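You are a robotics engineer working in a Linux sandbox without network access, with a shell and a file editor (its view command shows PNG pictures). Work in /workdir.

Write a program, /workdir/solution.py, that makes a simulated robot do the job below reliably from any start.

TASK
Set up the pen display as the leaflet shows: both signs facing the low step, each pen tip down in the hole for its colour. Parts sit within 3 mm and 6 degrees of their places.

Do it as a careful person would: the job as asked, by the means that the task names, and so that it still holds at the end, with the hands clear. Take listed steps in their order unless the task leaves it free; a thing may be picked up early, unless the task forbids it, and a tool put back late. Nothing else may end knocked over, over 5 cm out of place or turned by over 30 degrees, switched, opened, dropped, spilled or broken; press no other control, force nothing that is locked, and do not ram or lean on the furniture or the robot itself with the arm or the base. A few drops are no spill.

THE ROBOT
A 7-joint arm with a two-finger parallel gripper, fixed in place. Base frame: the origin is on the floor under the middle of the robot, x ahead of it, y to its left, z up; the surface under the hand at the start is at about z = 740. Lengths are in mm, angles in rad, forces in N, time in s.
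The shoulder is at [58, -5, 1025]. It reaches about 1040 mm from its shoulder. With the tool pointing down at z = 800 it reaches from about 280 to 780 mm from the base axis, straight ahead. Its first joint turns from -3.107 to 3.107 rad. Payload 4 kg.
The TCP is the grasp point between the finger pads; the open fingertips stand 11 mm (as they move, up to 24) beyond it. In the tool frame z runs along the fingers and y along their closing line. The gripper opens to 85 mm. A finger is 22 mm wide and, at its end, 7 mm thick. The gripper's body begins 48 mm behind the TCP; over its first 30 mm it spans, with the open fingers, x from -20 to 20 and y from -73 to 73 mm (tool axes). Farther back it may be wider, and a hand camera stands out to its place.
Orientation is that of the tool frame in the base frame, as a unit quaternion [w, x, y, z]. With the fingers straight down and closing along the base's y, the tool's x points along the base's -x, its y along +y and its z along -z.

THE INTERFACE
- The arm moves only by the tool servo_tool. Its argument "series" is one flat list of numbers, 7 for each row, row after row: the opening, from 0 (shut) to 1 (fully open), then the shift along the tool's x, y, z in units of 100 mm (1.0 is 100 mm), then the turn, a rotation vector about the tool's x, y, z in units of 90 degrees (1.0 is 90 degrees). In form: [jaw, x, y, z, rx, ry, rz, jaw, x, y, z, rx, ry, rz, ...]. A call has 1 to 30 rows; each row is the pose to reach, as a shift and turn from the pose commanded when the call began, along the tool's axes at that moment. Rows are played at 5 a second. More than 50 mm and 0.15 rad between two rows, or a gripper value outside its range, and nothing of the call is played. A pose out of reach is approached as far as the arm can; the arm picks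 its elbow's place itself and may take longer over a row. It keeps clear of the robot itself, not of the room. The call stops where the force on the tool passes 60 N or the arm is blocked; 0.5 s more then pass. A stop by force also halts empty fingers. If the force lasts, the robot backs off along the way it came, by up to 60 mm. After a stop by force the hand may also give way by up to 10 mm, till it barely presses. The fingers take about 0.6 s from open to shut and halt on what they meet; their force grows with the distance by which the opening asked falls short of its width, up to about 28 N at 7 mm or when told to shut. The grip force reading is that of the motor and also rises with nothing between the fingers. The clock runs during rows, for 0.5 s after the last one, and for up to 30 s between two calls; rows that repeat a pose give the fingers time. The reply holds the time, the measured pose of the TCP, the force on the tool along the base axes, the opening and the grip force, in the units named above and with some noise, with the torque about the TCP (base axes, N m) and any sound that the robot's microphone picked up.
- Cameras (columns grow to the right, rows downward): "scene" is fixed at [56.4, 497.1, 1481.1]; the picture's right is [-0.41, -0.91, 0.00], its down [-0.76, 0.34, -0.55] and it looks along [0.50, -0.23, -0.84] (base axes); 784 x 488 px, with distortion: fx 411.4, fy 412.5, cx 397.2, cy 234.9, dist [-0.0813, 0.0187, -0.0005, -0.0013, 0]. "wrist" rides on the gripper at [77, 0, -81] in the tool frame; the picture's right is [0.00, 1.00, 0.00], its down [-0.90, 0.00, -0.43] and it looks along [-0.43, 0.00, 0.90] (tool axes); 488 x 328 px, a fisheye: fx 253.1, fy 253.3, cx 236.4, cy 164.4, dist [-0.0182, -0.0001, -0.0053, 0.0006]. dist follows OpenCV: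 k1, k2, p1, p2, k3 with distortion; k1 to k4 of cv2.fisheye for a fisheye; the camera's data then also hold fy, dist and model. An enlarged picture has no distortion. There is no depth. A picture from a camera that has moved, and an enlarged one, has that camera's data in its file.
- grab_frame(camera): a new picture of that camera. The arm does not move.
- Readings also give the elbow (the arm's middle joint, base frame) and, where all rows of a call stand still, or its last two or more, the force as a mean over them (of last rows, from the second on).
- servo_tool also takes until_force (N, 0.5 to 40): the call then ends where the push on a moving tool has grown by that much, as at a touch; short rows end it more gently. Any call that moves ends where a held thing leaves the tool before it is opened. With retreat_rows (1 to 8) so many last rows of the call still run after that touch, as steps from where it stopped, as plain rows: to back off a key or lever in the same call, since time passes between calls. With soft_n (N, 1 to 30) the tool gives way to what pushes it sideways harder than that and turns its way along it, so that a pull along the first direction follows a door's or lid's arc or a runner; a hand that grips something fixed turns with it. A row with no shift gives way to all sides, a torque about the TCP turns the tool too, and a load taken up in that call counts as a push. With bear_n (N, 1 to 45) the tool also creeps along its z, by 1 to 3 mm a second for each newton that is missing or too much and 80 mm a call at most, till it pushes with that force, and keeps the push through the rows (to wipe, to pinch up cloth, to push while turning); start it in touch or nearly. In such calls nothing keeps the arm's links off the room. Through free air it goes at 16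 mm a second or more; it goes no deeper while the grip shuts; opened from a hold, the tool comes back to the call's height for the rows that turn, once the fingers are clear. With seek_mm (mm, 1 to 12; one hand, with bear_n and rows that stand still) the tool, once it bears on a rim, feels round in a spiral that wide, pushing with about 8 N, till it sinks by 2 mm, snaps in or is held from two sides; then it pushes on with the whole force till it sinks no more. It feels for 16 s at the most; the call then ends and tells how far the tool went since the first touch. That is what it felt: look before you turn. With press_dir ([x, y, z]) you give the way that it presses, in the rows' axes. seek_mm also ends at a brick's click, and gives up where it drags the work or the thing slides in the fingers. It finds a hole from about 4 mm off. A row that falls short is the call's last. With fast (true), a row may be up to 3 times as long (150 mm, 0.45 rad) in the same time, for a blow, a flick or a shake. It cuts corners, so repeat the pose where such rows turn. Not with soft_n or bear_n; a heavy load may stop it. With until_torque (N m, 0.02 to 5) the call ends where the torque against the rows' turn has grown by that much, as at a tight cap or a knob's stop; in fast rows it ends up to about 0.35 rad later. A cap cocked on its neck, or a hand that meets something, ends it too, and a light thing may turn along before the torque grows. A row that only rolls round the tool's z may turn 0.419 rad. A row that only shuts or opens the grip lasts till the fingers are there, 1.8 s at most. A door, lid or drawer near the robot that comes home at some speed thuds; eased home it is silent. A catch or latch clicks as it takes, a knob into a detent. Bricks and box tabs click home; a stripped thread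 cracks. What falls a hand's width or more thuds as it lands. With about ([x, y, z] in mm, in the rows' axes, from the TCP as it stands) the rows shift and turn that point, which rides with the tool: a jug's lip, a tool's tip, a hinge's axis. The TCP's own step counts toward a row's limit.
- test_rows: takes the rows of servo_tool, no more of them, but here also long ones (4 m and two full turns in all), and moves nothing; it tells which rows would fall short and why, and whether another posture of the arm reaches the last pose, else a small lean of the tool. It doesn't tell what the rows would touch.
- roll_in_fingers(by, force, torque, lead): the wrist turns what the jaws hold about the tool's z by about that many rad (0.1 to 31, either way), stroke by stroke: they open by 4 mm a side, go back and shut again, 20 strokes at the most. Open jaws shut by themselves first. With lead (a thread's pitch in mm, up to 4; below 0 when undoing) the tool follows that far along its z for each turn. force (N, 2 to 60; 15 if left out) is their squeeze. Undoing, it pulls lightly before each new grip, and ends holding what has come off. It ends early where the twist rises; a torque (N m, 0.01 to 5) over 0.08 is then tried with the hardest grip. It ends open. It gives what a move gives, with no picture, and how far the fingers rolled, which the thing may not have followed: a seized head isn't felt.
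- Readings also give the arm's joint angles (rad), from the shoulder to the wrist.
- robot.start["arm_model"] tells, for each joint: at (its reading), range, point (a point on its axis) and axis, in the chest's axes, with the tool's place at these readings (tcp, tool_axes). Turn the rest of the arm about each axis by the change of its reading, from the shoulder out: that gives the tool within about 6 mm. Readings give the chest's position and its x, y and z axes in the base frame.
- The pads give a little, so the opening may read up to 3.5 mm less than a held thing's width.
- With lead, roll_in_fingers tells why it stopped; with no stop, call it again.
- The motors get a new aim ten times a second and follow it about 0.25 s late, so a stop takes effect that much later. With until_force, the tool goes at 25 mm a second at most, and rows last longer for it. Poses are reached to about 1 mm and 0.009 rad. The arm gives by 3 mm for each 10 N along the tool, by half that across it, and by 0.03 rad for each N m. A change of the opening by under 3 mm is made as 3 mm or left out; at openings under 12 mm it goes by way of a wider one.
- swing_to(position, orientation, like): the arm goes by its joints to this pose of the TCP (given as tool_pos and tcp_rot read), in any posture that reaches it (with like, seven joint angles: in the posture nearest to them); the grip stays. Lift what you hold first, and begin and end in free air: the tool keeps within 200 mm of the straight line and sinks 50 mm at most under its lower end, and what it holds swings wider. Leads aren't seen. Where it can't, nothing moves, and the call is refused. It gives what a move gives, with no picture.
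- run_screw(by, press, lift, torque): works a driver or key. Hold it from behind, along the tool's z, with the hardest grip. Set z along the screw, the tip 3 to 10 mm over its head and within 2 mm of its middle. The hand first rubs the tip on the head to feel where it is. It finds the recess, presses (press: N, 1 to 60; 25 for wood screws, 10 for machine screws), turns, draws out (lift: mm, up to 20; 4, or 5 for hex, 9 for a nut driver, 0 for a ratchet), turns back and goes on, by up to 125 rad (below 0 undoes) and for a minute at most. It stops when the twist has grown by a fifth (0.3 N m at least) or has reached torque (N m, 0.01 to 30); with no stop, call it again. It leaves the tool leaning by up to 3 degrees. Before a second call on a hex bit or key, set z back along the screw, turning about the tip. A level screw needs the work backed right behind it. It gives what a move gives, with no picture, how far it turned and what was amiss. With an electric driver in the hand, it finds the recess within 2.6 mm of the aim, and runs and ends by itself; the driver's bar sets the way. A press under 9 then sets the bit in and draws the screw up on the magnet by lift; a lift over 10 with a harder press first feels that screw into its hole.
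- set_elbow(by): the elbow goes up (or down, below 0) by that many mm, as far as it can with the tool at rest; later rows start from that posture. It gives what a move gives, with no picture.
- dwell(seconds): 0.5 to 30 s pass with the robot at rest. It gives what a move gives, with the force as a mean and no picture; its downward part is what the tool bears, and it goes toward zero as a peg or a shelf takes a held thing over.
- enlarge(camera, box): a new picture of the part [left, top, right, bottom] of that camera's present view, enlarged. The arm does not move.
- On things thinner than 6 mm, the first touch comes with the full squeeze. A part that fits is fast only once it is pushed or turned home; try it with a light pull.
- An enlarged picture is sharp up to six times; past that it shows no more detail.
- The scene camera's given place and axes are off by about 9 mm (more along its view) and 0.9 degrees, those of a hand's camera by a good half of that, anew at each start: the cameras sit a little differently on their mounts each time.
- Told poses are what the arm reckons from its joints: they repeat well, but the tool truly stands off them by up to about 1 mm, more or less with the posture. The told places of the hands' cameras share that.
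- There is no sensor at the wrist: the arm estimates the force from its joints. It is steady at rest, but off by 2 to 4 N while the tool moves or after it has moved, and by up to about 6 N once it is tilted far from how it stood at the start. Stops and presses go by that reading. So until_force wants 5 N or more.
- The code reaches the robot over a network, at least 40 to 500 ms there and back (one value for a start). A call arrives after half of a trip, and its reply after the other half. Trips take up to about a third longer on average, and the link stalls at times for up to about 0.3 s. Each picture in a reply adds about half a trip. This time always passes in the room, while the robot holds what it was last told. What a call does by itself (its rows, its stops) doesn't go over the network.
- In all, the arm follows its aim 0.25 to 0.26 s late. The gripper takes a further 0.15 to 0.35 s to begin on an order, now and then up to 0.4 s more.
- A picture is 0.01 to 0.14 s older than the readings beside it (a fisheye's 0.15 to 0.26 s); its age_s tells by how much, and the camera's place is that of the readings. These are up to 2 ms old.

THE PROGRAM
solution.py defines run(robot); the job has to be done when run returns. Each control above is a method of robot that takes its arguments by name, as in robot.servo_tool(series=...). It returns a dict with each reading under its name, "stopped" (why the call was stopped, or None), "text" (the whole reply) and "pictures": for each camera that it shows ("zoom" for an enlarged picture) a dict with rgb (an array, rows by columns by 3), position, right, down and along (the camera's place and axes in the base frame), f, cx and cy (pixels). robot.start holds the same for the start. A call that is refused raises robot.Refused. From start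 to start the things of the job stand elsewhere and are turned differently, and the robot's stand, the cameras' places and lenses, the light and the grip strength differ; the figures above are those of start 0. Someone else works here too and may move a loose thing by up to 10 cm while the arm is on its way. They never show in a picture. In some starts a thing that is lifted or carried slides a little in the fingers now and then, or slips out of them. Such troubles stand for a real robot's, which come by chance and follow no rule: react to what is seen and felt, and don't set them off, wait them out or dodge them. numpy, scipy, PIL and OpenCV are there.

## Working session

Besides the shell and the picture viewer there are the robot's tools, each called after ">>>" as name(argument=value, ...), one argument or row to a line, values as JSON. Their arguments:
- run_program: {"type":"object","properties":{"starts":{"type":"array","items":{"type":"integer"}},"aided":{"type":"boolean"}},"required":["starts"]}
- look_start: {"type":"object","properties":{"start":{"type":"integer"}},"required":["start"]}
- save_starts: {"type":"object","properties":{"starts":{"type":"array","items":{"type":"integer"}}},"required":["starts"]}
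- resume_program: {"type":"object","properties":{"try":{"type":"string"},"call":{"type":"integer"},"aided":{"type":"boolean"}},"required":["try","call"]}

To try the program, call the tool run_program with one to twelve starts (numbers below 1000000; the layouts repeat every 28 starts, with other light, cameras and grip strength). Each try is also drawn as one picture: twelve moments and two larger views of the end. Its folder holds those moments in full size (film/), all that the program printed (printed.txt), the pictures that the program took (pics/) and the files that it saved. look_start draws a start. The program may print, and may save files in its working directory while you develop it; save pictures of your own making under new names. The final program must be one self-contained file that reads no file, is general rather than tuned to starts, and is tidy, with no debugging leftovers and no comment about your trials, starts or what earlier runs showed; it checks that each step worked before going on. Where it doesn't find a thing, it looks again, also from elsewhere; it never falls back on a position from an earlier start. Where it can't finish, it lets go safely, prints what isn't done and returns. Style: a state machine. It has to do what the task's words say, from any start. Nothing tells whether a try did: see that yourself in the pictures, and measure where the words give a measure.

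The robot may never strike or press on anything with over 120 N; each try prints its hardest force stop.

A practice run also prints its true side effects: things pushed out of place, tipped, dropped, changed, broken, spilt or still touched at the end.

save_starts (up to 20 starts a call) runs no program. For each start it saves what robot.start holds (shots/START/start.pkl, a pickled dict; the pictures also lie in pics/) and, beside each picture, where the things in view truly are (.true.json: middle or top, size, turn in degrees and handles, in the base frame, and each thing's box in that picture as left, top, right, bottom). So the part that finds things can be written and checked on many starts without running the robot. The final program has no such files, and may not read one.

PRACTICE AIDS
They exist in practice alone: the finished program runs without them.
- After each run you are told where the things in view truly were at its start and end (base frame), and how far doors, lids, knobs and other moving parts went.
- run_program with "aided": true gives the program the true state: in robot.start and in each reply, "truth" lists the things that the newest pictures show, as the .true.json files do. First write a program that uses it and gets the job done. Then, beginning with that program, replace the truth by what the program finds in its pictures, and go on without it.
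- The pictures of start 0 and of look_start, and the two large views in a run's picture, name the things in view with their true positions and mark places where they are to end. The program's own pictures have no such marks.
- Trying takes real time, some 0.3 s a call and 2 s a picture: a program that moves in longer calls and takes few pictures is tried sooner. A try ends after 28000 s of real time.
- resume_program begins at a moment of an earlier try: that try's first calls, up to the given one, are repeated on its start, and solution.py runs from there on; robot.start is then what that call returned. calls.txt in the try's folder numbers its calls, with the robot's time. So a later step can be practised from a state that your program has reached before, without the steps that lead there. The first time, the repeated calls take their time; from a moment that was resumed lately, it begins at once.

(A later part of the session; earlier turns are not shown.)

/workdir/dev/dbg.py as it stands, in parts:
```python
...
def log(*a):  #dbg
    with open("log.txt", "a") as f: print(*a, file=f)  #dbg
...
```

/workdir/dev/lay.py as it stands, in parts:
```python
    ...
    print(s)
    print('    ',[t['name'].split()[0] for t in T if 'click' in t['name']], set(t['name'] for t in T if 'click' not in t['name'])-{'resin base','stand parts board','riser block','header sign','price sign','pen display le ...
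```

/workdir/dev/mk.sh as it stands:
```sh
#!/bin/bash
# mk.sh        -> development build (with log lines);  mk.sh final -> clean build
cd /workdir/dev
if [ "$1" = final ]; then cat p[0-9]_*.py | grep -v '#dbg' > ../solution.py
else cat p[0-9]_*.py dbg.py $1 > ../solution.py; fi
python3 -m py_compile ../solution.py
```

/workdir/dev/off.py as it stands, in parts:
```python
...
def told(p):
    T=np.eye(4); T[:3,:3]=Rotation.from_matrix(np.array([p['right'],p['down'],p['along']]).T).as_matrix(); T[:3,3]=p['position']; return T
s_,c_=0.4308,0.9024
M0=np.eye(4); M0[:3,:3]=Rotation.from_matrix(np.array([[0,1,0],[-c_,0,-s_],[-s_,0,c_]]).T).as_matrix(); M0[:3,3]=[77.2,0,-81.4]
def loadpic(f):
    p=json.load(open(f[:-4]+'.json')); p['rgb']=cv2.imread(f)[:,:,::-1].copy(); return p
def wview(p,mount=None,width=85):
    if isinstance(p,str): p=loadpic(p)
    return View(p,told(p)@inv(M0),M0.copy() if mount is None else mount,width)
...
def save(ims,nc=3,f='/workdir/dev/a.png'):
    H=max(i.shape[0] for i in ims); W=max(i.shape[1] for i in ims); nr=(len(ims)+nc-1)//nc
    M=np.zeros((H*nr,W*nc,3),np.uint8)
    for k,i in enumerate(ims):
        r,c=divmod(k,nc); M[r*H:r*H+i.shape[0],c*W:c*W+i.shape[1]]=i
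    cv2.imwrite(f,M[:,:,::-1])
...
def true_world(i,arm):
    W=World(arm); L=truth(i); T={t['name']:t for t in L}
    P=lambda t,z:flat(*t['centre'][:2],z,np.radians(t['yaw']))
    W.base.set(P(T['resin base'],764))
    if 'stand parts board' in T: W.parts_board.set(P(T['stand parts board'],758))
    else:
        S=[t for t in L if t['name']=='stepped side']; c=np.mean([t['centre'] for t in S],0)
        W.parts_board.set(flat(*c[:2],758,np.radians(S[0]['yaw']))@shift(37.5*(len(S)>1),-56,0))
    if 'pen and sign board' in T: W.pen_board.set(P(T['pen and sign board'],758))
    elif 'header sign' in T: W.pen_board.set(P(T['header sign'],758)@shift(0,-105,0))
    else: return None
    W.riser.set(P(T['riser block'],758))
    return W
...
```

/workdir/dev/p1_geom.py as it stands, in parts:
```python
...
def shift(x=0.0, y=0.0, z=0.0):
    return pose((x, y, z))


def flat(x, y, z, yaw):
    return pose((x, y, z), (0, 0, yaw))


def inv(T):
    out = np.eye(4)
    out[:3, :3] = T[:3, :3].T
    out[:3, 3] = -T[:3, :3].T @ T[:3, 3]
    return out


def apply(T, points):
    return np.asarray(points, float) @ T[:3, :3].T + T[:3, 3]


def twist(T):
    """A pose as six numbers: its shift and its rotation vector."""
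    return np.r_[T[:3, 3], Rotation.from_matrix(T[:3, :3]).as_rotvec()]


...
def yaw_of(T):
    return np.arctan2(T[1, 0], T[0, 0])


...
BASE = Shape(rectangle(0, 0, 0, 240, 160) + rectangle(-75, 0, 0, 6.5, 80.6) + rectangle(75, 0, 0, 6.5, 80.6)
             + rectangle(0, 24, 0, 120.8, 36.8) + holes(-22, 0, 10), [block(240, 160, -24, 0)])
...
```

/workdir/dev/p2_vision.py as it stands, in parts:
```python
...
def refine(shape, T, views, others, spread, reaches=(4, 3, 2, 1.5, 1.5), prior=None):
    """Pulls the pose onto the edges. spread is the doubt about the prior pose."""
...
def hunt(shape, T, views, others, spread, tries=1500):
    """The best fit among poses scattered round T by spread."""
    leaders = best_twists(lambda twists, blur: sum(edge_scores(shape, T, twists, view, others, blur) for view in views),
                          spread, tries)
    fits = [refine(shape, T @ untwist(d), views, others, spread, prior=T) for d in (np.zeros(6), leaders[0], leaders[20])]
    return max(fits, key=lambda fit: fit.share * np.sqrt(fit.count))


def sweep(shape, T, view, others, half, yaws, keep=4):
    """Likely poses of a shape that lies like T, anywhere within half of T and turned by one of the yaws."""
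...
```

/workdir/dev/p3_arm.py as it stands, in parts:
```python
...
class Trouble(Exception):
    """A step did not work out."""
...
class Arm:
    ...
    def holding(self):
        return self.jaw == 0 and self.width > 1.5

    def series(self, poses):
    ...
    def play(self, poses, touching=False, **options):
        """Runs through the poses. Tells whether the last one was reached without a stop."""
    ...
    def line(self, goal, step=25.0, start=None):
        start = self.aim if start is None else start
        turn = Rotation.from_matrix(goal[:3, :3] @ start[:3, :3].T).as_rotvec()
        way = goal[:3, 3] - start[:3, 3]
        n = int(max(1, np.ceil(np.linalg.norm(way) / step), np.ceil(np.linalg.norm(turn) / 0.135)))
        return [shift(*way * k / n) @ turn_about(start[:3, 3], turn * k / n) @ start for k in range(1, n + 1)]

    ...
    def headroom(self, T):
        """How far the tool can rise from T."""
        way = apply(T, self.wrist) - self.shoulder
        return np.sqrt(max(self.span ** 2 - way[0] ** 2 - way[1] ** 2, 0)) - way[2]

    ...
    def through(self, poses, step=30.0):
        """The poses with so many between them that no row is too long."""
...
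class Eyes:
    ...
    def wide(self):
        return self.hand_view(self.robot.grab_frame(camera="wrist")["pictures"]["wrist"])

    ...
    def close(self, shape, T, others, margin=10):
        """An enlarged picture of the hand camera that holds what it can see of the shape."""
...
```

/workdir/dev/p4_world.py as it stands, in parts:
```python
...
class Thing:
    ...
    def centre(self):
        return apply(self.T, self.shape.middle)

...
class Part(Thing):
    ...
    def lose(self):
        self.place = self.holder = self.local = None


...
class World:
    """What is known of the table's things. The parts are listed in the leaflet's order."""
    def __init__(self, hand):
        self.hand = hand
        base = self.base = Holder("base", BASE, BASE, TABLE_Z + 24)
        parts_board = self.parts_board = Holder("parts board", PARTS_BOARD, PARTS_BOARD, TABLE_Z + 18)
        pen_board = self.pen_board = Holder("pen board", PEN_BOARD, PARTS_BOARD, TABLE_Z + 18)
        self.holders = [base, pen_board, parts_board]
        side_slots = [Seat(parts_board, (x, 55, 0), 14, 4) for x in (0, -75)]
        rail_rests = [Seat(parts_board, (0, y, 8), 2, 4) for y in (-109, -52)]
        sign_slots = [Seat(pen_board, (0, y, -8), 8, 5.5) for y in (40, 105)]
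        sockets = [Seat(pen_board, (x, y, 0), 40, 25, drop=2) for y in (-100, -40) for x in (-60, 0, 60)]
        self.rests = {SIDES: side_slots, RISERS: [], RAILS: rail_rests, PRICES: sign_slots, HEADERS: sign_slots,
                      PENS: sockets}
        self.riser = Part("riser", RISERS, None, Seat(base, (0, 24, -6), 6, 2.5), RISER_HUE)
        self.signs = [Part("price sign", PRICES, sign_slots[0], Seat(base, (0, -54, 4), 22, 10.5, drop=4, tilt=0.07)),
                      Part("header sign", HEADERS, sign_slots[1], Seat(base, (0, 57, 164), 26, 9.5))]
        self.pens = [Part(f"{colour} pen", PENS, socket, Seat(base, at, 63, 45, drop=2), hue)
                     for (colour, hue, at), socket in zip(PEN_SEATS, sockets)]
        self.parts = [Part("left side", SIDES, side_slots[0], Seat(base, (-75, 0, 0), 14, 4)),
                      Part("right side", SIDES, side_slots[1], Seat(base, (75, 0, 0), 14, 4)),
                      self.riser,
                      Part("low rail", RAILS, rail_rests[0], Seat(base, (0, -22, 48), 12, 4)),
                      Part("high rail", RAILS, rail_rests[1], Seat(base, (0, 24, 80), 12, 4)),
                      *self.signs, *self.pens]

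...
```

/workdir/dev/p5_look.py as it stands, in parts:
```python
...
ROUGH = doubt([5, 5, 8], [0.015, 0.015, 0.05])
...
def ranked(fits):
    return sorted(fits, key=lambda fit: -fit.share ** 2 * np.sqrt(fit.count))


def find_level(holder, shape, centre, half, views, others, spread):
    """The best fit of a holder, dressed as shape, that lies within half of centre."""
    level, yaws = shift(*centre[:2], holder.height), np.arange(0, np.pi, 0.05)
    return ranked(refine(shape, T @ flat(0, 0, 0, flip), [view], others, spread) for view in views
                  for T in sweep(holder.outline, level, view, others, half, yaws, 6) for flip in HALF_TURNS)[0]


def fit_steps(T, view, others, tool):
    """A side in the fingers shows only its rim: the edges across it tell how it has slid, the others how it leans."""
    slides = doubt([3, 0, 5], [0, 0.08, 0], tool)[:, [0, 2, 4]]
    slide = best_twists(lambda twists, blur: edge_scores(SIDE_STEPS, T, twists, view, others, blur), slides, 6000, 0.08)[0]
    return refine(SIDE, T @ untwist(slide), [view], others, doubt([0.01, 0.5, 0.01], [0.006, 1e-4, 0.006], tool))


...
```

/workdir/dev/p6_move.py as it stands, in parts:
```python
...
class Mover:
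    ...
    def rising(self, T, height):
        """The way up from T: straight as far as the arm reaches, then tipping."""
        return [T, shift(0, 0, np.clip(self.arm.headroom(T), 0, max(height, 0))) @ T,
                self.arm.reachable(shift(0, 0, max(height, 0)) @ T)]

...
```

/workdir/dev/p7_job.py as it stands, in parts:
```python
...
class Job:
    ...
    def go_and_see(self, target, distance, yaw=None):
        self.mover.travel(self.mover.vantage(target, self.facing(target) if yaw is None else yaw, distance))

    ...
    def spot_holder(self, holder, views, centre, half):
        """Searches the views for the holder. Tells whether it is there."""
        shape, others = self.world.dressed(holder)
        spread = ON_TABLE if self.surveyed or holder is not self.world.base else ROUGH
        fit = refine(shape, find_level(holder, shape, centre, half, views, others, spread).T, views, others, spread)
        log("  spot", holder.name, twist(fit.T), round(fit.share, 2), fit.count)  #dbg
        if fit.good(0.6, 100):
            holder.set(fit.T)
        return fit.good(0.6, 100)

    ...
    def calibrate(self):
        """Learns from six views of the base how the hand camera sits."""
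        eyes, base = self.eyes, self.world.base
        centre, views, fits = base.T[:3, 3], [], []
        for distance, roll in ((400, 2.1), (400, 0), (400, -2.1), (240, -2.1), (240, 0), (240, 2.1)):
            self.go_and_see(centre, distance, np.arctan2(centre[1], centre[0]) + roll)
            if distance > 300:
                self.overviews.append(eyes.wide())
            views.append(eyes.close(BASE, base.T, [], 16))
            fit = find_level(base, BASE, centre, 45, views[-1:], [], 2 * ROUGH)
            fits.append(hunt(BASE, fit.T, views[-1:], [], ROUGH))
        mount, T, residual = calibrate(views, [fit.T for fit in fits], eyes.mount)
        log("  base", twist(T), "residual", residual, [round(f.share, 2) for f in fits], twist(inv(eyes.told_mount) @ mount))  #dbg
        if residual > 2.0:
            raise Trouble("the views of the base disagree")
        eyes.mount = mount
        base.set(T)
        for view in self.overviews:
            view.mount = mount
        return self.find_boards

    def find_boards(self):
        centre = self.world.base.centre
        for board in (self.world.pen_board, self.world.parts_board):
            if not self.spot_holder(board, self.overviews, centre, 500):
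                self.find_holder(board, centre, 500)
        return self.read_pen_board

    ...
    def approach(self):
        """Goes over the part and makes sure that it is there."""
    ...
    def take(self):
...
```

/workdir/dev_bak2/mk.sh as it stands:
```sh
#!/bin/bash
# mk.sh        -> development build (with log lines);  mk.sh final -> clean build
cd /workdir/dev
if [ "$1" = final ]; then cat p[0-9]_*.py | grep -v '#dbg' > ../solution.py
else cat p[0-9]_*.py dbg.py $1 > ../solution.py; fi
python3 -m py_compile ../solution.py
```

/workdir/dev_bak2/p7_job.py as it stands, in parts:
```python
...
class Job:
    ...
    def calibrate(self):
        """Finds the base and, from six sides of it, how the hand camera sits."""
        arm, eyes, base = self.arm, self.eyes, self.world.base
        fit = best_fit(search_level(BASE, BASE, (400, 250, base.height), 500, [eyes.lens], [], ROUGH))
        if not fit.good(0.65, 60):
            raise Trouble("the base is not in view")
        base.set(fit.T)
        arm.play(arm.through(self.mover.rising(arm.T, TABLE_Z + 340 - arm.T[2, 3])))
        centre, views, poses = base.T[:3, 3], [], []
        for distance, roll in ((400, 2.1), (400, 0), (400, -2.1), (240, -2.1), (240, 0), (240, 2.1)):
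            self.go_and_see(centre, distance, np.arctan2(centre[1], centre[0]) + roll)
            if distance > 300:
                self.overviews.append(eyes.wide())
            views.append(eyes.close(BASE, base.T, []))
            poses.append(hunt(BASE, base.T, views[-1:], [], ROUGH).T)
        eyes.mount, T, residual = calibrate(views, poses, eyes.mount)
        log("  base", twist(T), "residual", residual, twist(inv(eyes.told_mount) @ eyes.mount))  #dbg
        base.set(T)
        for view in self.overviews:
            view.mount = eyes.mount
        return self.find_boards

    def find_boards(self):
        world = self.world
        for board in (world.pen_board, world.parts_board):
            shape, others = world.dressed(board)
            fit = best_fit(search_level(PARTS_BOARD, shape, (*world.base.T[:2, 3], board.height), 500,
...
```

```bash
cd /workdir; rm -rf dev_bak3; cp -r dev dev_bak3; cd dev; python3 - <<'E'
import re
s=open('p5_look.py').read()
old=s[s.index("def find_level"):s.index("def fit_steps")]
new='''def find_level(holder, shape, centre, half, views, others, spread):
    """The best fit of a holder, dressed as shape, that lies within half of centre. Its outline fits either way round."""
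    def either_way(T, views):
        return [refine(shape, T @ flat(0, 0, 0, flip), views, others, spread) for flip in HALF_TURNS]

    level, yaws = shift(*centre[:2], holder.height), np.arange(0, np.pi, 0.05)
    fits = [fit for view in views for T in sweep(holder.outline, level, view, others, half, yaws, 6)
            for fit in either_way(T, [view])]
    return ranked(either_way(hunt(shape, ranked(fits)[0].T, views, others, spread).T, views))[0]


'''
s=s.replace(old,new); open('p5_look.py','w').write(s)
E
cat > t.py <<'E'
from off import *
run='016_start25'
fs=[f for f in sorted(glob.glob(f'/workdir/runs/{run}/pics/*_zoom.png'))][:90]
W=World(None); base=W.base
for a in range(0,90,6):
    views=[];fits=[];mount=M0.copy(); T=flat(353,271,764,.83)
    for f in fs[a:a+6]:
        views.append(wview(f,mount if len(sys.argv)>1 else None))
        fits.append(find_level(base,BASE,T[:3,3],45,views[-1:],[],2*ROUGH))
        mount,T,res=calibrate(views,[f.T for f in fits],M0)
    print([round(float(f.share),2) for f in fits],round(res,2),twist(inv(M0)@mount),twist(T)[[0,1,5]],flush=True)
E
(time python3 t.py > /tmp/a.txt) 2>&1 | grep real & python3 t.py 1 > /tmp/b.txt; wait; cat /tmp/a.txt; echo; cat /tmp/b.txt; nproc
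```

```text
real	1m38.776s
[0.99, 1.0, 0.99, 0.63, 0.99, 1.0] 0.24 [  0.44   -0.222 -11.176  -0.01    0.011   0.001] [357.33  273.763   0.835]
[0.99, 1.0, 0.99, 0.99, 0.99, 1.0] 0.27 [  0.585   0.226 -11.107  -0.009   0.01    0.003] [357.439 273.677   0.833]
[0.99, 1.0, 0.99, 0.99, 0.99, 1.0] 0.37 [  0.825   0.297 -11.161  -0.008   0.009   0.005] [357.502 273.618   0.831]
[0.99, 1.0, 0.99, 0.99, 0.99, 1.0] 0.28 [  0.73    0.08  -11.161  -0.009   0.009   0.004] [357.444 273.486   0.832]
[0.99, 1.0, 0.99, 0.99, 0.99, 1.0] 0.29 [  0.754   0.448 -11.159  -0.008   0.009   0.007] [357.546 273.551   0.83 ]
[0.99, 1.0, 0.99, 0.99, 0.99, 1.0] 0.24 [  0.729  -0.234 -11.295  -0.01    0.009   0.004] [357.5   273.557   0.832]
[1.0, 1.0, 0.58, 0.99, 0.99, 1.0] 0.57 [  0.571  -0.052 -11.341  -0.01    0.011  -0.001] [357.666 273.435   0.837]
[0.99, 1.0, 0.59, 0.99, 0.99, 1.0] 0.77 [  0.441  -0.134 -11.433  -0.009   0.011   0.002] [357.56  273.558   0.835]
[0.99, 1.0, 0.63, 0.99, 0.99, 1.0] 0.31 [  1.177   0.12  -11.276  -0.009   0.008   0.004] [357.562 273.504   0.832]
[0.99, 1.0, 0.99, 0.99, 0.99, 1.0] 0.29 [  0.963  -0.009 -11.205  -0.009   0.008   0.008] [357.575 273.642   0.828]
[0.99, 1.0, 0.99, 0.99, 0.99, 1.0] 0.23 [  0.94    0.316 -11.266  -0.008   0.009   0.003] [357.551 273.497   0.833]
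[0.99, 1.0, 0.99, 0.99, 0.99, 1.0] 0.27 [  0.292   0.049 -11.305  -0.009   0.011   0.004] [357.484 273.529   0.832]
[1.0, 1.0, 0.99, 0.99, 0.99, 1.0] 0.33 [  0.883   0.019 -11.147  -0.009   0.01   -0.001] [357.484 273.591   0.837]
[0.99, 1.0, 0.99, 0.99, 0.99, 1.0] 0.27 [  0.794  -0.049 -11.301  -0.009   0.01    0.   ] [357.496 273.638   0.836]
[0.99, 1.0, 0.57, 0.99, 0.99, 1.0] 0.86 [  0.544   0.113 -11.175  -0.009   0.01    0.003] [357.528 273.475   0.834]

[0.99, 1.0, 0.99, 0.99, 0.99, 1.0] 0.23 [  0.538  -0.285 -11.194  -0.01    0.011   0.002] [357.36  273.783   0.834]
[0.99, 1.0, 0.99, 0.99, 0.99, 1.0] 0.27 [  0.584   0.226 -11.107  -0.009   0.01    0.003] [357.439 273.678   0.833]
[0.99, 1.0, 0.99, 0.99, 0.99, 1.0] 0.37 [  0.824   0.297 -11.162  -0.008   0.009   0.005] [357.502 273.618   0.831]
[0.99, 1.0, 0.99, 0.99, 0.99, 1.0] 0.28 [  0.729   0.079 -11.161  -0.009   0.009   0.004] [357.444 273.486   0.832]
[0.99, 1.0, 0.99, 0.99, 0.99, 1.0] 0.29 [  0.755   0.447 -11.159  -0.008   0.009   0.007] [357.546 273.552   0.83 ]
[0.99, 1.0, 0.99, 0.99, 0.99, 1.0] 0.24 [  0.73   -0.235 -11.295  -0.01    0.009   0.004] [357.5   273.556   0.832]
[1.0, 1.0, 0.99, 0.99, 0.99, 1.0] 0.29 [  0.634   0.053 -11.318  -0.009   0.011   0.001] [357.64  273.461   0.836]
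[0.99, 1.0, 0.99, 0.99, 0.99, 1.0] 0.3 [  0.554  -0.162 -11.428  -0.01    0.011   0.002] [357.524 273.543   0.834]
[0.99, 1.0, 0.99, 0.99, 0.99, 1.0] 0.25 [  1.265   0.191 -11.259  -0.009   0.008   0.006] [357.529 273.521   0.83 ]
[0.99, 1.0, 0.99, 0.99, 0.99, 1.0] 0.29 [  0.964  -0.009 -11.205  -0.009   0.008   0.008] [357.575 273.642   0.828]
[0.99, 1.0, 0.99, 0.99, 0.99, 1.0] 0.23 [  0.94    0.317 -11.267  -0.008   0.009   0.003] [357.551 273.497   0.833]
[0.99, 1.0, 0.99, 0.99, 0.99, 1.0] 0.27 [  0.292   0.049 -11.306  -0.009   0.011   0.004] [357.484 273.53    0.832]
[1.0, 1.0, 0.99, 0.99, 0.99, 1.0] 0.34 [  0.883   0.019 -11.147  -0.009   0.01   -0.001] [357.484 273.59    0.837]
[0.99, 1.0, 0.99, 0.99, 0.99, 1.0] 0.27 [  0.795  -0.046 -11.3    -0.009   0.01    0.   ] [357.496 273.638   0.836]
[0.99, 1.0, 0.99, 0.99, 0.99, 1.0] 0.23 [  0.604   0.133 -11.185  -0.009   0.01    0.003] [357.509 273.48    0.834]
2
```

```bash
cd /workdir/dev; python3 - <<'E'
s=open('p7_job.py').read()
old=s[s.index("        centre, views, fits = base.T"):s.index("    def find_boards")]
new='''        centre, views, poses = base.T[:3, 3], [], []
        for distance, roll in ((400, 2.1), (400, 0), (400, -2.1), (240, -2.1), (240, 0), (240, 2.1)):
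            self.go_and_see(centre, distance, np.arctan2(centre[1], centre[0]) + roll)
            if distance > 300:
                self.overviews.append(eyes.wide())
            views.append(eyes.close(BASE, base.T, [], 16))
            poses.append(find_level(base, BASE, centre, 45, views[-1:], [], 2 * ROUGH).T)
            mount, T, residual = calibrate(views, poses, eyes.told_mount)
            if residual > 2.0:
                raise Trouble("the views of the base disagree")
            eyes.mount = mount
            base.set(T)
        log("  base", twist(T), "residual", residual, twist(inv(eyes.told_mount) @ mount))  #dbg
        for view in self.overviews:
            view.mount = eyes.mount
        return self.find_boards

'''
s=s.replace(old,new)
s=s.replace('''        fit = refine(shape, find_level(holder, shape, centre, half, views, others, spread).T, views, others, spread)
''','''        fit = find_level(holder, shape, centre, half, views, others, spread)
''')
open('p7_job.py','w').write(s)
s=open('p3_arm.py').read()
s=s.replace('''        return self.jaw == 0 and self.width > 1.5
''','''        return self.jaw == 0 and self.width > 1.5 and "left the tool" not in str(self.reply["stopped"])
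''')
open('p3_arm.py','w').write(s)
E
cat > hooks.py <<'E'
MODE = open("/workdir/dev/mode.txt").read().split() or [""]
START = int(os.getcwd().split("start")[-1])
RNG = np.random.default_rng(START)
def true_name(p):
    return {"left side": "stepped side", "right side": "stepped side", "riser": "riser block", "low rail": "pen rail", "high rail": "pen rail"}.get(p.name, p.name.replace(" pen", " click pen"))
def truths(job):
    seen = {}
    for cam in ("scene", "wrist"):
        for t in job.robot.grab_frame(camera=cam).get("truth", []): seen[t["name"], tuple(t["centre"])] = t
    return list(seen.values())
def resume(job):
    return None
def let_slip(job, h):
    arm = job.arm; w = arm.width
    rows = arm.line(shift(0, 0, h) @ arm.aim, 30) 
    more = arm.line(shift(0, 0, min(h + 60, arm.headroom(arm.aim))) @ arm.aim, 20, rows[-1])
    arm.play(rows); arm.jaw = (w + 4) / 85
    arm.play([arm.aim] * 2 + more + more[-1:] * 2)
def drop_survey(job):
    job.part = None
    for p in job.world.parts:
        job.part = p
        try:
            job.approach(); job.take()
            c0 = p.centre; h = RNG.uniform(5, 60)
            let_slip(job, h)
            p.lose()
            job.arm.play(job.arm.through(job.mover.rising(job.arm.aim, 1100 - job.arm.aim[2, 3])))
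            ts = [t for t in truths(job) if t["name"] == true_name(p)]
            t = min(ts, key=lambda t: np.linalg.norm(t["centre"][:2] - c0[:2])) if ts else None
            print(p.name, round(h), t and (np.round(t["centre"][:2] - c0[:2]).tolist(), t["centre"][2], t["tilt"]))
        except Exception as e:
            print(p.name, "skipped", e)
            job.arm.jaw = 0.6
            job.arm.play(job.arm.through(job.mover.rising(job.arm.aim, 1100 - job.arm.aim[2, 3])))
    for b in (job.world.pen_board, job.world.parts_board):
        job.go_and_see(b.centre, 400); job.eyes.wide()
    raise SystemExit
def hook(job, state):
    log(f"[{job.arm.reply['t']:.0f}]", state.__name__, job.part.name if job.part else "")
    if MODE[0] == "survey" and state.__name__ == "choose":
        drop_survey(job)
def verdict(job):
    try:
        seen = truths(job)
        if not seen: return
        b = [t for t in seen if t["name"] == "resin base"][0]
        B = flat(*b["centre"][:2], 764, yaw_of(job.world.base.T)); out = []
        for p in job.world.parts:
            want = apply(B @ p.seat.local, p.shape.middle)
            c = [t for t in seen if t["name"] == true_name(p)]
            if not c: out.append(p.name[:5] + "?"); continue
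            t = min(c, key=lambda t: np.linalg.norm(t["centre"] - want)); d = np.linalg.norm(t["centre"] - want)
            if d > 2.8 or t["tilt"] > 4: out.append(f"{p.name} {d:.1f}mm {t['tilt']}deg")
        print("VERDICT", out or "ok")
    except Exception as e:
        print("verdict failed", repr(e))
E
echo survey > mode.txt; ./mk.sh
```

```text
(no output)
```

>>> run_program(
  starts=[3,10,18],
  aided=true,
)

```text
start 3: the program ran to its end; ended at 347 s after 195 calls; force stops 0; side effects: none; picture: runs/020_start3/film.png
truly, at the start (base frame, mm): resin base middle [430.0, 335.0, 752.0], turned -112.0 degrees; stepped side middle [268.0, 667.0, 846.0], turned -53.0 degrees; stepped side middle [313.0, 607.0, 846.0], turned -53.0 degrees; riser block middle [373.0, 514.0, 777.0], turned -140.0 degrees; pen rail middle [182.0, 508.0, 770.0], turned -53.0 degrees; pen rail middle [227.0, 542.0, 770.0], turned -53.0 degrees; header sign middle [742.0, 205.0, 775.0], turned -45.0 degrees; price sign middle [697.0, 159.0, 766.0], turned -45.0 degrees; green click pen middle [639.0, 18.0, 830.0], turned -45.0 degrees; blue click pen middle [639.0, 103.0, 830.0], turned -45.0 degrees; purple click pen middle [555.0, 101.0, 830.0], turned -45.0 degrees; red click pen middle [682.0, 58.0, 830.0], turned -45.0 degrees; gold click pen middle [596.0, 146.0, 830.0], turned -45.0 degrees; pink click pen middle [596.0, 61.0, 830.0], turned -45.0 degrees; stand parts board middle [268.0, 573.0, 753.0], turned -53.0 degrees
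truly, at the end (base frame, mm): resin base middle [430.0, 335.0, 752.0], turned -112.0 degrees; stepped side middle [275.0, 672.0, 854.0], turned -53.0 degrees; stepped side middle [321.0, 613.0, 854.0], turned -53.0 degrees; riser block middle [372.0, 513.0, 777.0], turned -142.0 degrees; pen rail middle [183.0, 508.0, 770.0], turned -52.0 degrees; pen rail middle [227.0, 543.0, 770.0], turned -52.0 degrees; header sign middle [743.0, 205.0, 775.0], turned -45.0 degrees; price sign middle [708.0, 174.0, 760.0], turned -50.0 degrees; green click pen middle [636.0, 18.0, 830.0], turned -45.0 degrees; blue click pen middle [643.0, 103.0, 830.0], turned -45.0 degrees; purple click pen middle [552.0, 102.0, 830.0], turned -48.0 degrees; red click pen middle [683.0, 58.0, 830.0], turned -46.0 degrees; gold click pen middle [594.0, 144.0, 830.0], turned -45.0 degrees; pink click pen middle [601.0, 61.0, 830.0], turned -45.0 degrees; stand parts board middle [268.0, 573.0, 753.0], turned -53.0 degrees
left side 10 ([8.0, 6.0], 854.0, 8)
right side 18 ([7.0, 6.0], 854.0, 8)
riser 49 ([-1.0, -1.0], 777.0, 0)
low rail 37 ([0.0, 1.0], 770.0, 0)
high rail 10 ([-2.0, 1.0], 770.0, 0)
price sign 29 ([11.0, 16.0], 760.0, 90)
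header sign 31 ([-0.0, 1.0], 775.0, 0)
green pen 14 ([-4.0, 2.0], 830.0, 6)
blue pen 45 ([3.0, 1.0], 830.0, 4)
purple pen 11 ([-3.0, 0.0], 830.0, 4)
red pen 27 ([1.0, -1.0], 830.0, 2)
gold pen 33 ([-3.0, 1.0], 830.0, 5)
pink pen 29 ([4.0, 2.0], 830.0, 5)

start 10: the program ran to its end; ended at 409 s after 196 calls; force stops 0; side effects: none; picture: runs/020_start10/film.png
truly, at the start (base frame, mm): resin base middle [254.0, 414.0, 752.0], turned 10.0 degrees; stepped side middle [89.0, 745.0, 846.0], turned -50.0 degrees; stepped side middle [137.0, 687.0, 846.0], turned -50.0 degrees; riser block middle [185.0, 636.0, 777.0], turned 40.0 degrees; pen rail middle [12.0, 582.0, 770.0], turned -50.0 degrees; pen rail middle [55.0, 618.0, 770.0], turned -50.0 degrees; header sign middle [562.0, 305.0, 775.0], turned -49.0 degrees; price sign middle [513.0, 262.0, 766.0], turned -49.0 degrees; green click pen middle [445.0, 126.0, 830.0], turned -49.0 degrees; blue click pen middle [451.0, 211.0, 830.0], turned -49.0 degrees; purple click pen middle [368.0, 214.0, 830.0], turned -49.0 degrees; red click pen middle [492.0, 163.0, 830.0], turned -49.0 degrees; gold click pen middle [412.0, 256.0, 830.0], turned -49.0 degrees; pink click pen middle [406.0, 171.0, 830.0], turned -49.0 degrees; stand parts board middle [94.0, 651.0, 753.0], turned -50.0 degrees
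truly, at the end (base frame, mm): resin base middle [254.0, 414.0, 752.0], turned 10.0 degrees; stepped side middle [96.0, 751.0, 854.0], turned -50.0 degrees; stepped side middle [179.0, 671.0, 761.0], turned 163.0 degrees; riser block middle [184.0, 635.0, 777.0], turned 42.0 degrees; pen rail middle [12.0, 582.0, 770.0], turned -50.0 degrees; pen rail middle [55.0, 619.0, 770.0], turned -50.0 degrees; header sign middle [561.0, 306.0, 775.0], turned -49.0 degrees; price sign middle [514.0, 262.0, 766.0], turned -49.0 degrees; green click pen middle [447.0, 128.0, 830.0], turned -49.0 degrees; blue click pen middle [454.0, 208.0, 830.0], turned -49.0 degrees; purple click pen middle [368.0, 220.0, 830.0], turned -49.0 degrees; red click pen middle [516.0, 184.0, 849.0], turned -50.0 degrees; gold click pen middle [413.0, 258.0, 830.0], turned -49.0 degrees; pink click pen middle [406.0, 171.0, 830.0], turned -48.0 degrees; stand parts board middle [94.0, 651.0, 753.0], turned -50.0 degrees
left side 58 ([32.0, -28.0], 793.0, 71)
right side 16 ([9.0, 7.0], 854.0, 8)
riser 51 ([-1.0, 0.0], 777.0, 0)
low rail 13 ([1.0, 0.0], 770.0, 0)
high rail 33 ([1.0, 0.0], 770.0, 0)
price sign 12 ([2.0, 0.0], 766.0, 0)
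header sign 43 ([-1.0, 1.0], 775.0, 0)
green pen 51 ([1.0, 3.0], 830.0, 3)
blue pen 28 ([2.0, -2.0], 830.0, 4)
purple pen 58 ([1.0, 5.0], 830.0, 6)
red pen 50 ([25.0, 19.0], 849.0, 30)
gold pen 24 ([-0.0, 3.0], 830.0, 4)
pink pen 37 ([-0.0, 1.0], 830.0, 2)

start 18: the program ran to its end; ended at 347 s after 196 calls; force stops 0; side effects: none; picture: runs/020_start18/film.png
truly, at the start (base frame, mm): resin base middle [295.0, 482.0, 752.0], turned -147.0 degrees; stepped side middle [82.0, 725.0, 846.0], turned -45.0 degrees; stepped side middle [135.0, 672.0, 846.0], turned -45.0 degrees; riser block middle [187.0, 626.0, 777.0], turned 45.0 degrees; pen rail middle [19.0, 556.0, 770.0], turned -45.0 degrees; pen rail middle [59.0, 597.0, 770.0], turned -45.0 degrees; header sign middle [593.0, 329.0, 775.0], turned -53.0 degrees; price sign middle [541.0, 290.0, 766.0], turned -53.0 degrees; green click pen middle [464.0, 159.0, 830.0], turned -53.0 degrees; blue click pen middle [476.0, 243.0, 830.0], turned -53.0 degrees; purple click pen middle [393.0, 252.0, 830.0], turned -53.0 degrees; red click pen middle [513.0, 193.0, 830.0], turned -53.0 degrees; gold click pen middle [440.0, 291.0, 830.0], turned -53.0 degrees; pink click pen middle [428.0, 207.0, 830.0], turned -53.0 degrees; stand parts board middle [95.0, 633.0, 753.0], turned -45.0 degrees; pen and sign board middle [509.0, 266.0, 769.0], turned -53.0 degrees
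truly, at the end (base frame, mm): resin base middle [295.0, 482.0, 752.0], turned -147.0 degrees; stepped side middle [85.0, 736.0, 854.0], turned -45.0 degrees; stepped side middle [143.0, 680.0, 854.0], turned -45.0 degrees; riser block middle [186.0, 625.0, 777.0], turned 45.0 degrees; pen rail middle [19.0, 556.0, 770.0], turned -45.0 degrees; pen rail middle [58.0, 596.0, 770.0], turned -45.0 degrees; header sign middle [612.0, 348.0, 760.0], turned -50.0 degrees; price sign middle [540.0, 290.0, 766.0], turned -53.0 degrees; green click pen middle [465.0, 162.0, 830.0], turned -53.0 degrees; blue click pen middle [480.0, 242.0, 830.0], turned -53.0 degrees; purple click pen middle [395.0, 253.0, 830.0], turned -54.0 degrees; red click pen middle [514.0, 191.0, 830.0], turned -53.0 degrees; gold click pen middle [444.0, 290.0, 830.0], turned -53.0 degrees; pink click pen middle [501.0, 220.0, 804.0], turned 117.0 degrees; stand parts board middle [95.0, 633.0, 753.0], turned -45.0 degrees
left side 27 ([9.0, 7.0], 854.0, 8)
right side 44 ([4.0, 11.0], 854.0, 8)
riser 20 ([-0.0, -0.0], 777.0, 0)
low rail 10 ([0.0, 0.0], 770.0, 0)
high rail 58 ([-1.0, 0.0], 770.0, 0)
price sign 36 ([0.0, 1.0], 766.0, 0)
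header sign 40 ([20.0, 20.0], 760.0, 90)
green pen 37 ([0.0, 5.0], 830.0, 6)
blue pen 31 ([4.0, 1.0], 830.0, 4)
purple pen 12 ([3.0, -0.0], 830.0, 2)
red pen 22 ([4.0, 1.0], 830.0, 4)
gold pen 45 ([5.0, 1.0], 830.0, 4)
pink pen 55 ([74.0, 15.0], 804.0, 90)
```

```bash
cd /workdir/runs; python3 - <<'E'
import cv2,numpy as np,glob
ims=[]
for s in (3,10,18):
    fs=sorted(glob.glob(f'020_start{s}/pics/*_wrist.png'))[-2:]
    print(fs)
    ims.append(np.hstack([cv2.resize(cv2.imread(f)[10:270,60:420],None,fx=2,fy=2,interpolation=cv2.INTER_CUBIC) for f in fs]))
cv2.imwrite('/workdir/dev/a.png',np.vstack(ims))
E
```

```text
['020_start3/pics/221_wrist.png', '020_start3/pics/224_wrist.png']
['020_start10/pics/224_wrist.png', '020_start10/pics/227_wrist.png']
['020_start18/pics/221_wrist.png', '020_start18/pics/224_wrist.png']
```

View /workdir/dev/a.png

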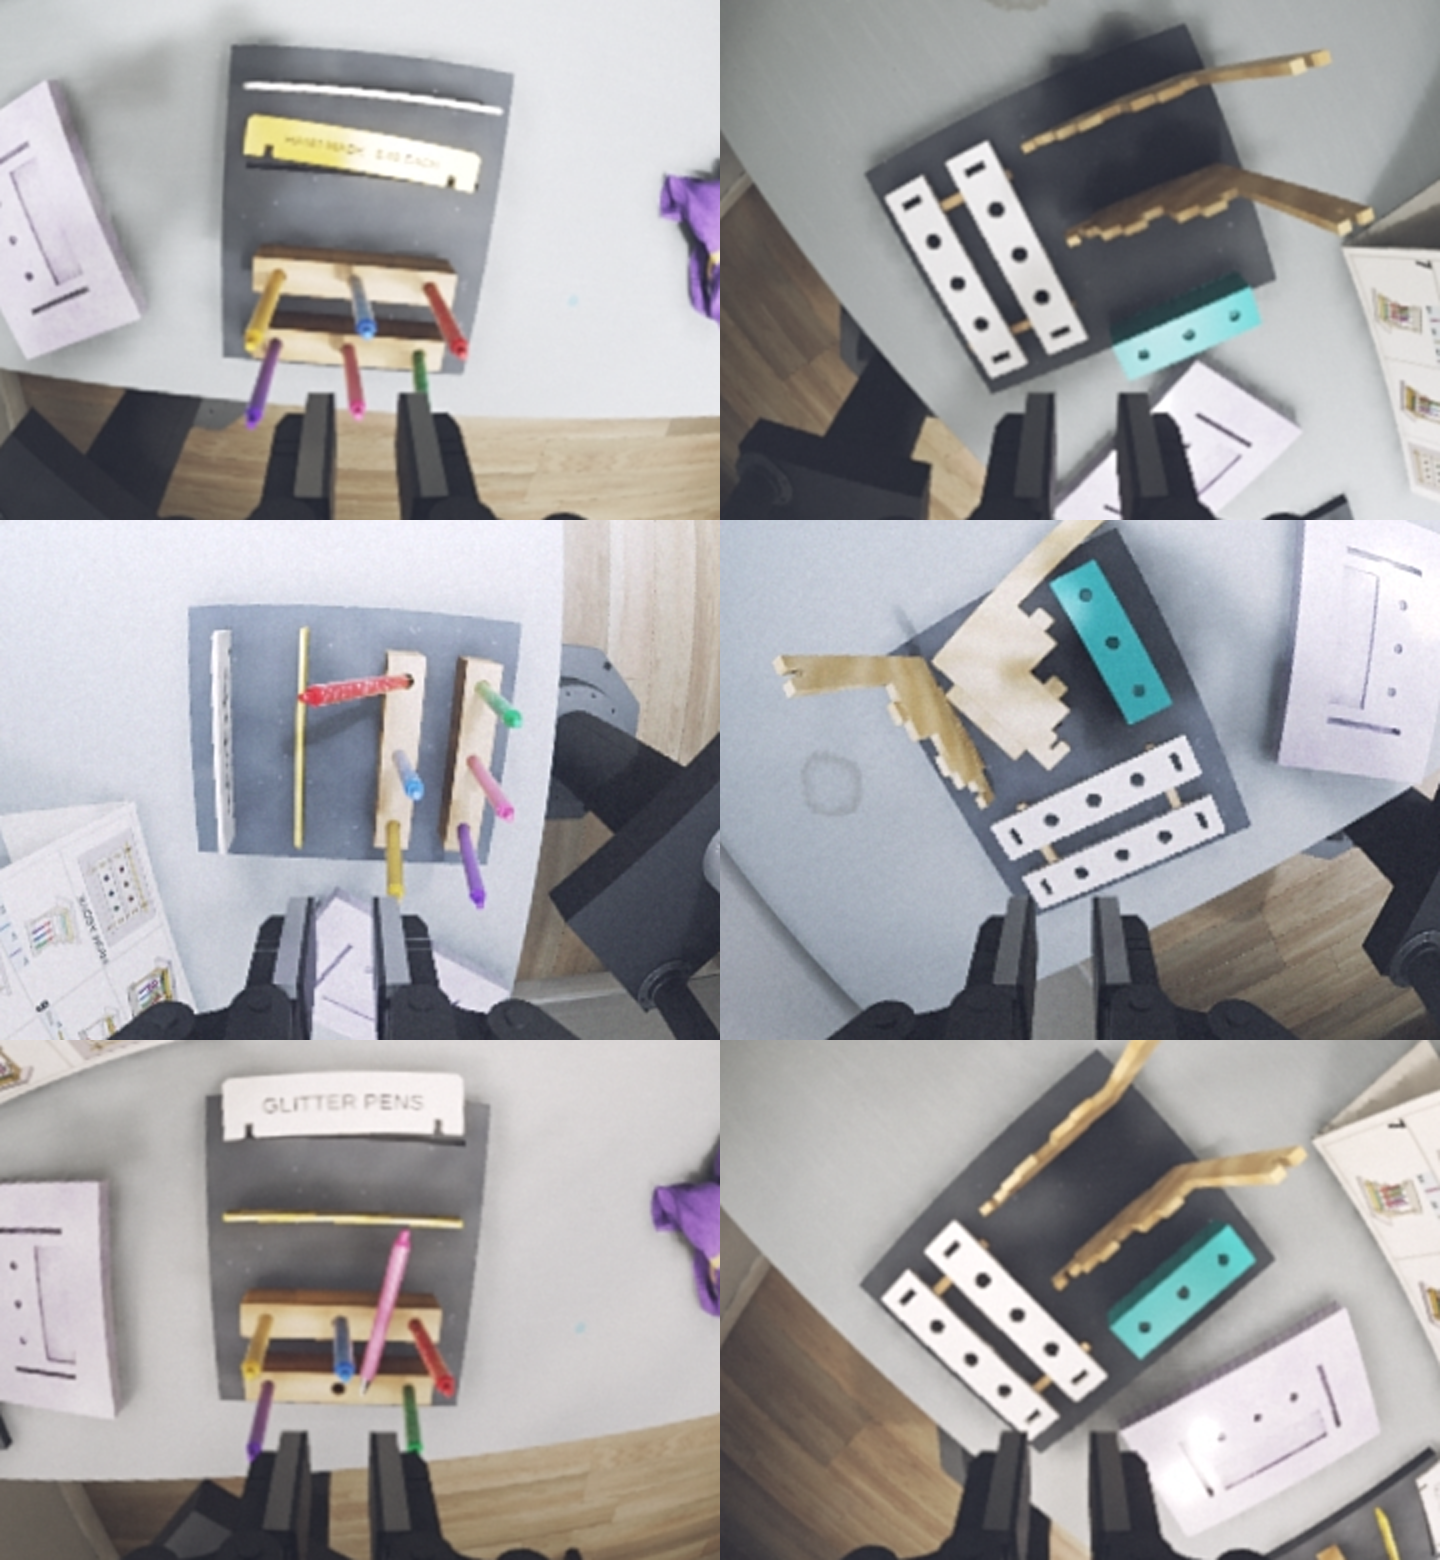

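```bash
cd /workdir/runs; python3 - <<'E'
import glob,re,numpy as np
for f in sorted(glob.glob('01[56]_start*/log.txt')):
    st=None
    for l in open(f):
        if l.startswith('['): st=l.strip()
        elif st and ('carry' in st or 'insert' in st):
            if l.startswith(('  steps','  part')):
                v=np.array(l[l.index('[')+1:l.index(']')].split(),float); sh=float(l[l.index(']')+1:].split()[0])
                if np.abs(v[:3]).max()>1.6 or np.abs(v[3:]).max()>0.035 or sh<0.62: print(f[:11],st,l.strip())
            if l.startswith('  felt') and 'price' not in st: print(f[:11],st,l.strip()[:60])
E
grep -h "steps" 01[56]_start*/log.txt | awk '{print $(NF-1)}' | sort -n | tr '\n' ' '
```

```text
015_start1/ [200] insert riser felt 3.933405631365531 [-0.6 -1.2  0.2] stopped in row 7: th
015_start2/ [174] carry right side steps [ 0.212  1.782  1.346  0.012 -0.003  0.004] 0.81 104
016_start15 [120] insert left side felt 0.7810522315190838 [-3.1  0.8  3.8] stopped in row 11: 
016_start15 [165] insert right side felt 13.043710306886851 [-3.4 -0.3  0.9] stopped in row 6: t
016_start15 [344] carry header sign part [-3.008 -0.258 -0.     0.001  0.    -0.   ] 0.75 73
016_start15 [354] insert header sign felt 12.488769723219548 [-0.8  1.5  2. ] stopped in row 13: 
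016_start15 [359] insert header sign felt 12.57218950499805 [-2.1  0.9  5.4] stopped in row 13: t
016_start15 [366] insert header sign part [ 3.955  0.141 -0.     0.001 -0.    -0.   ] 0.82 78
016_start17 [113] carry left side steps [-0.009 -0.125 -0.183 -0.004  0.     0.   ] 0.23 22
016_start17 [125] insert left side felt 12.742145498600735 [-0.7 -0.3  1.6] stopped in row 6: t
016_start17 [125] insert left side steps [-0.066 -0.007  0.141  0.     0.    -0.   ] 0.28 27
016_start17 [129] insert left side felt 13.273074808348497 [-1.   0.1  0.2] stopped in row 6: t
016_start17 [129] insert left side steps [-0.052  0.014 -0.039  0.001  0.    -0.   ] 0.37 35
016_start17 [162] carry right side steps [-0.459 -3.183 -1.655 -0.079  0.    -0.001] 0.75 65
016_start18 [103] carry left side steps [ 0.359  1.059 -2.013 -0.021 -0.001  0.001] 0.78 70
016_start18 [137] carry right side steps [ 0.25  -0.893 -1.846 -0.086 -0.001  0.001] 0.51 42
016_start18 [187] insert riser felt 3.8666617986995107 [-0.1  1.1  1.7] stopped in row 7: t
016_start18 [187] insert riser part [-0.018 -0.05  -3.649 -0.     0.009 -0.003] 0.92 98
016_start18 [239] carry high rail part [ 0.444  0.026 -3.903  0.    -0.023 -0.001] 0.8 113
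016_start19 [288] carry low rail part [-0.294  0.37  -2.725  0.001 -0.022 -0.003] 0.65 92
016_start19 [288] carry low rail part [-0.46   0.342 -1.86   0.002 -0.076 -0.005] 0.83 115
016_start20 [100] carry left side steps [-0.663 -0.295 -0.252 -0.007  0.001 -0.002] 0.6 54
016_start20 [134] carry right side steps [-0.024 -0.321  0.742 -0.001 -0.     0.   ] 0.15 14
016_start20 [144] insert right side steps [-0.44  -0.915 -3.199 -0.037  0.001 -0.002] 0.58 51
016_start20 [167] carry riser part [-0.151  0.164 -0.16   0.    -0.007  0.   ] 0.31 35
016_start20 [167] carry riser part [  0.853   0.196 -12.679   0.     -0.006   0.   ] 0.91 97
016_start22 [156] carry right side steps [ -0.426  -2.004 -16.315  -0.052   0.     -0.001] 0.78 75
016_start22 [248] carry low rail part [-0.218 -0.289 -3.252 -0.001  0.022  0.001] 0.72 100
016_start22 [248] carry low rail part [-0.2   -0.293 -3.398 -0.002  0.026  0.002] 0.76 107
016_start22 [283] carry high rail part [-0.032 -0.125 -2.616 -0.     0.018 -0.   ] 0.83 116
016_start23 [120] insert left side steps [-0.229  0.151 -2.678 -0.022  0.001 -0.001] 0.81 68
016_start23 [174] carry riser part [ 0.646 -0.347 -1.883 -0.    -0.02   0.001] 0.88 96
016_start25 [733] carry right side steps [-0.184  7.137  3.374  0.093  0.001 -0.001] 0.38 33
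016_start25 [733] carry right side felt 35.9943298837984 [ 0.4 -1.8 -1.5] stopped in row 15: th
016_start25 [749] insert right side felt 17.462026805098958 [-1.7  0.4 -0.5] stopped in row 6: t
016_start25 [749] insert right side steps [-0.356 11.782  6.486  0.163  0.002 -0.001] 0.44 27
016_start25 [754] insert right side felt 3.8499999778684924 [ 0.5 -0.1 -0.9] stopped in row 11: 
016_start25 [754] insert right side steps [  0.244  -6.784 -10.209   0.003  -0.001   0.001] 0.36 24
016_start25 [865] carry low rail part [-0.434  0.212 -2.586  0.001 -0.016  0.003] 0.73 96
016_start25 [865] carry low rail part [-0.5    0.231 -3.322  0.001 -0.02   0.006] 0.88 116
016_start26 [126] insert left side steps [ 0.386 -0.789 -2.47  -0.034 -0.001 -0.   ] 0.73 66
016_start26 [171] insert right side steps [ 0.157 -0.723 -1.619 -0.018 -0.    -0.001] 0.64 62
016_start27 [217] insert riser felt 2.379229524104062 [ 0.4  2.9 -0.5] stopped in row 6: th
016_start27 [217] insert riser part [ 0.218 -0.242 -2.061 -0.    -0.003  0.001] 0.78 78
016_start27 [241] carry low rail part [ 0.694 -0.342 -1.988 -0.001 -0.023  0.002] 0.62 87
016_start27 [241] carry low rail part [ 0.067 -0.322 -0.798 -0.001 -0.052  0.003] 0.76 105
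016_start27 [374] insert header sign felt 7.100122923811114 [-1.3  1.9  0.9] stopped in row 15: t
016_start27 [374] insert header sign part [0.177 0.138 0.    0.    0.    0.001] 0.56 37
0.15 0.23 0.28 0.36 0.37 0.38 0.44 0.51 0.58 0.6 0.64 0.65 0.66 0.67 0.68 0.68 0.69 0.71 0.72 0.73 0.73 0.73 0.74 0.74 0.75 0.75 0.75 0.75 0.76 0.77 0.78 0.78 0.78 0.78 0.8 0.8 0.81 0.81 0.81 0.82 0.82 0.83 0.83 0.85 0.85 0.86 0.86 0.86 0.87 0.87 0.88 0.88 
```

```bash
cd /workdir/dev; cat held_data.py; cat > t.py <<'E'
from off import *
# pictures taken of held sides: by the time in the log and calls
ims=[]
for run in ('016_start17','016_start20','016_start18','016_start22'):
    fs=sorted(glob.glob(f'/workdir/runs/{run}/pics/*_zoom.png'))
    for f in fs[8:34]:
        p=loadpic(f)
        if p['f']>750 and p['position'][2]<1000 and p['position'][2]>915:
            ims.append(cv2.resize(p['rgb'],(400,400),interpolation=cv2.INTER_AREA)); cv2.putText(ims[-1],run[-2:]+' '+f[-12:-9],(5,20),0,.7,(255,255,0),2); print(f,p['f'],p['rgb'].shape)
save(ims[:12],4)
E
python3 t.py
```

```text
from off import *
import re
def kind_of(name): return SIDES if 'side' in name else RISERS if 'riser' in name else RAILS if 'rail' in name else PRICES if 'price' in name else HEADERS if 'header' in name else PENS
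def items(run):
    pics=sorted(glob.glob(f'/workdir/runs/{run}/pics/*_zoom.png')); k=0; out=[]; grasp=None
    mount,base=run_mount(run)
    L=open(f'/workdir/runs/{run}/log.txt').read().split('\n')
    for i,l in enumerate(L):
        m=re.match(r'\[\d+\] (\w+) ?(.*)',l)
        if not m: continue
        st,name=m.groups()
        if st=='approach':
            grasp=kind_of(name).grasps[int(float(L[i+1].split('[')[1].split()[0]))]; n=0
        cnt={'calibrate':6,'read_pen_board':2,'find_riser':1,'approach':2 if name.endswith('pen') else 1,'insert':3,'check':1,'park':1}.get(st,0)
        if st=='insert' and k+2<len(pics):
            n+=1
            out.append((name,n,'hover',pics[k],grasp,mount)); out.append((name,n,'down',pics[k+2],grasp,mount))
        k+=cnt
    return out
RUNS=sorted((os.path.basename(d) for d in glob.glob('/workdir/runs/013_start*')),key=lambda s:int(s.split('start')[1]))
/workdir/runs/016_start17/pics/057_zoom.png 784.1 (488, 488, 3)
/workdir/runs/016_start17/pics/092_zoom.png 827.5 (488, 488, 3)
/workdir/runs/016_start20/pics/054_zoom.png 897.9 (488, 488, 3)
/workdir/runs/016_start20/pics/078_zoom.png 904.9 (488, 488, 3)
/workdir/runs/016_start18/pics/055_zoom.png 794.9 (488, 488, 3)
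/workdir/runs/016_start18/pics/078_zoom.png 793.5 (488, 488, 3)
/workdir/runs/016_start22/pics/056_zoom.png 781.5 (488, 488, 3)
/workdir/runs/016_start22/pics/083_zoom.png 778.9 (488, 488, 3)
```

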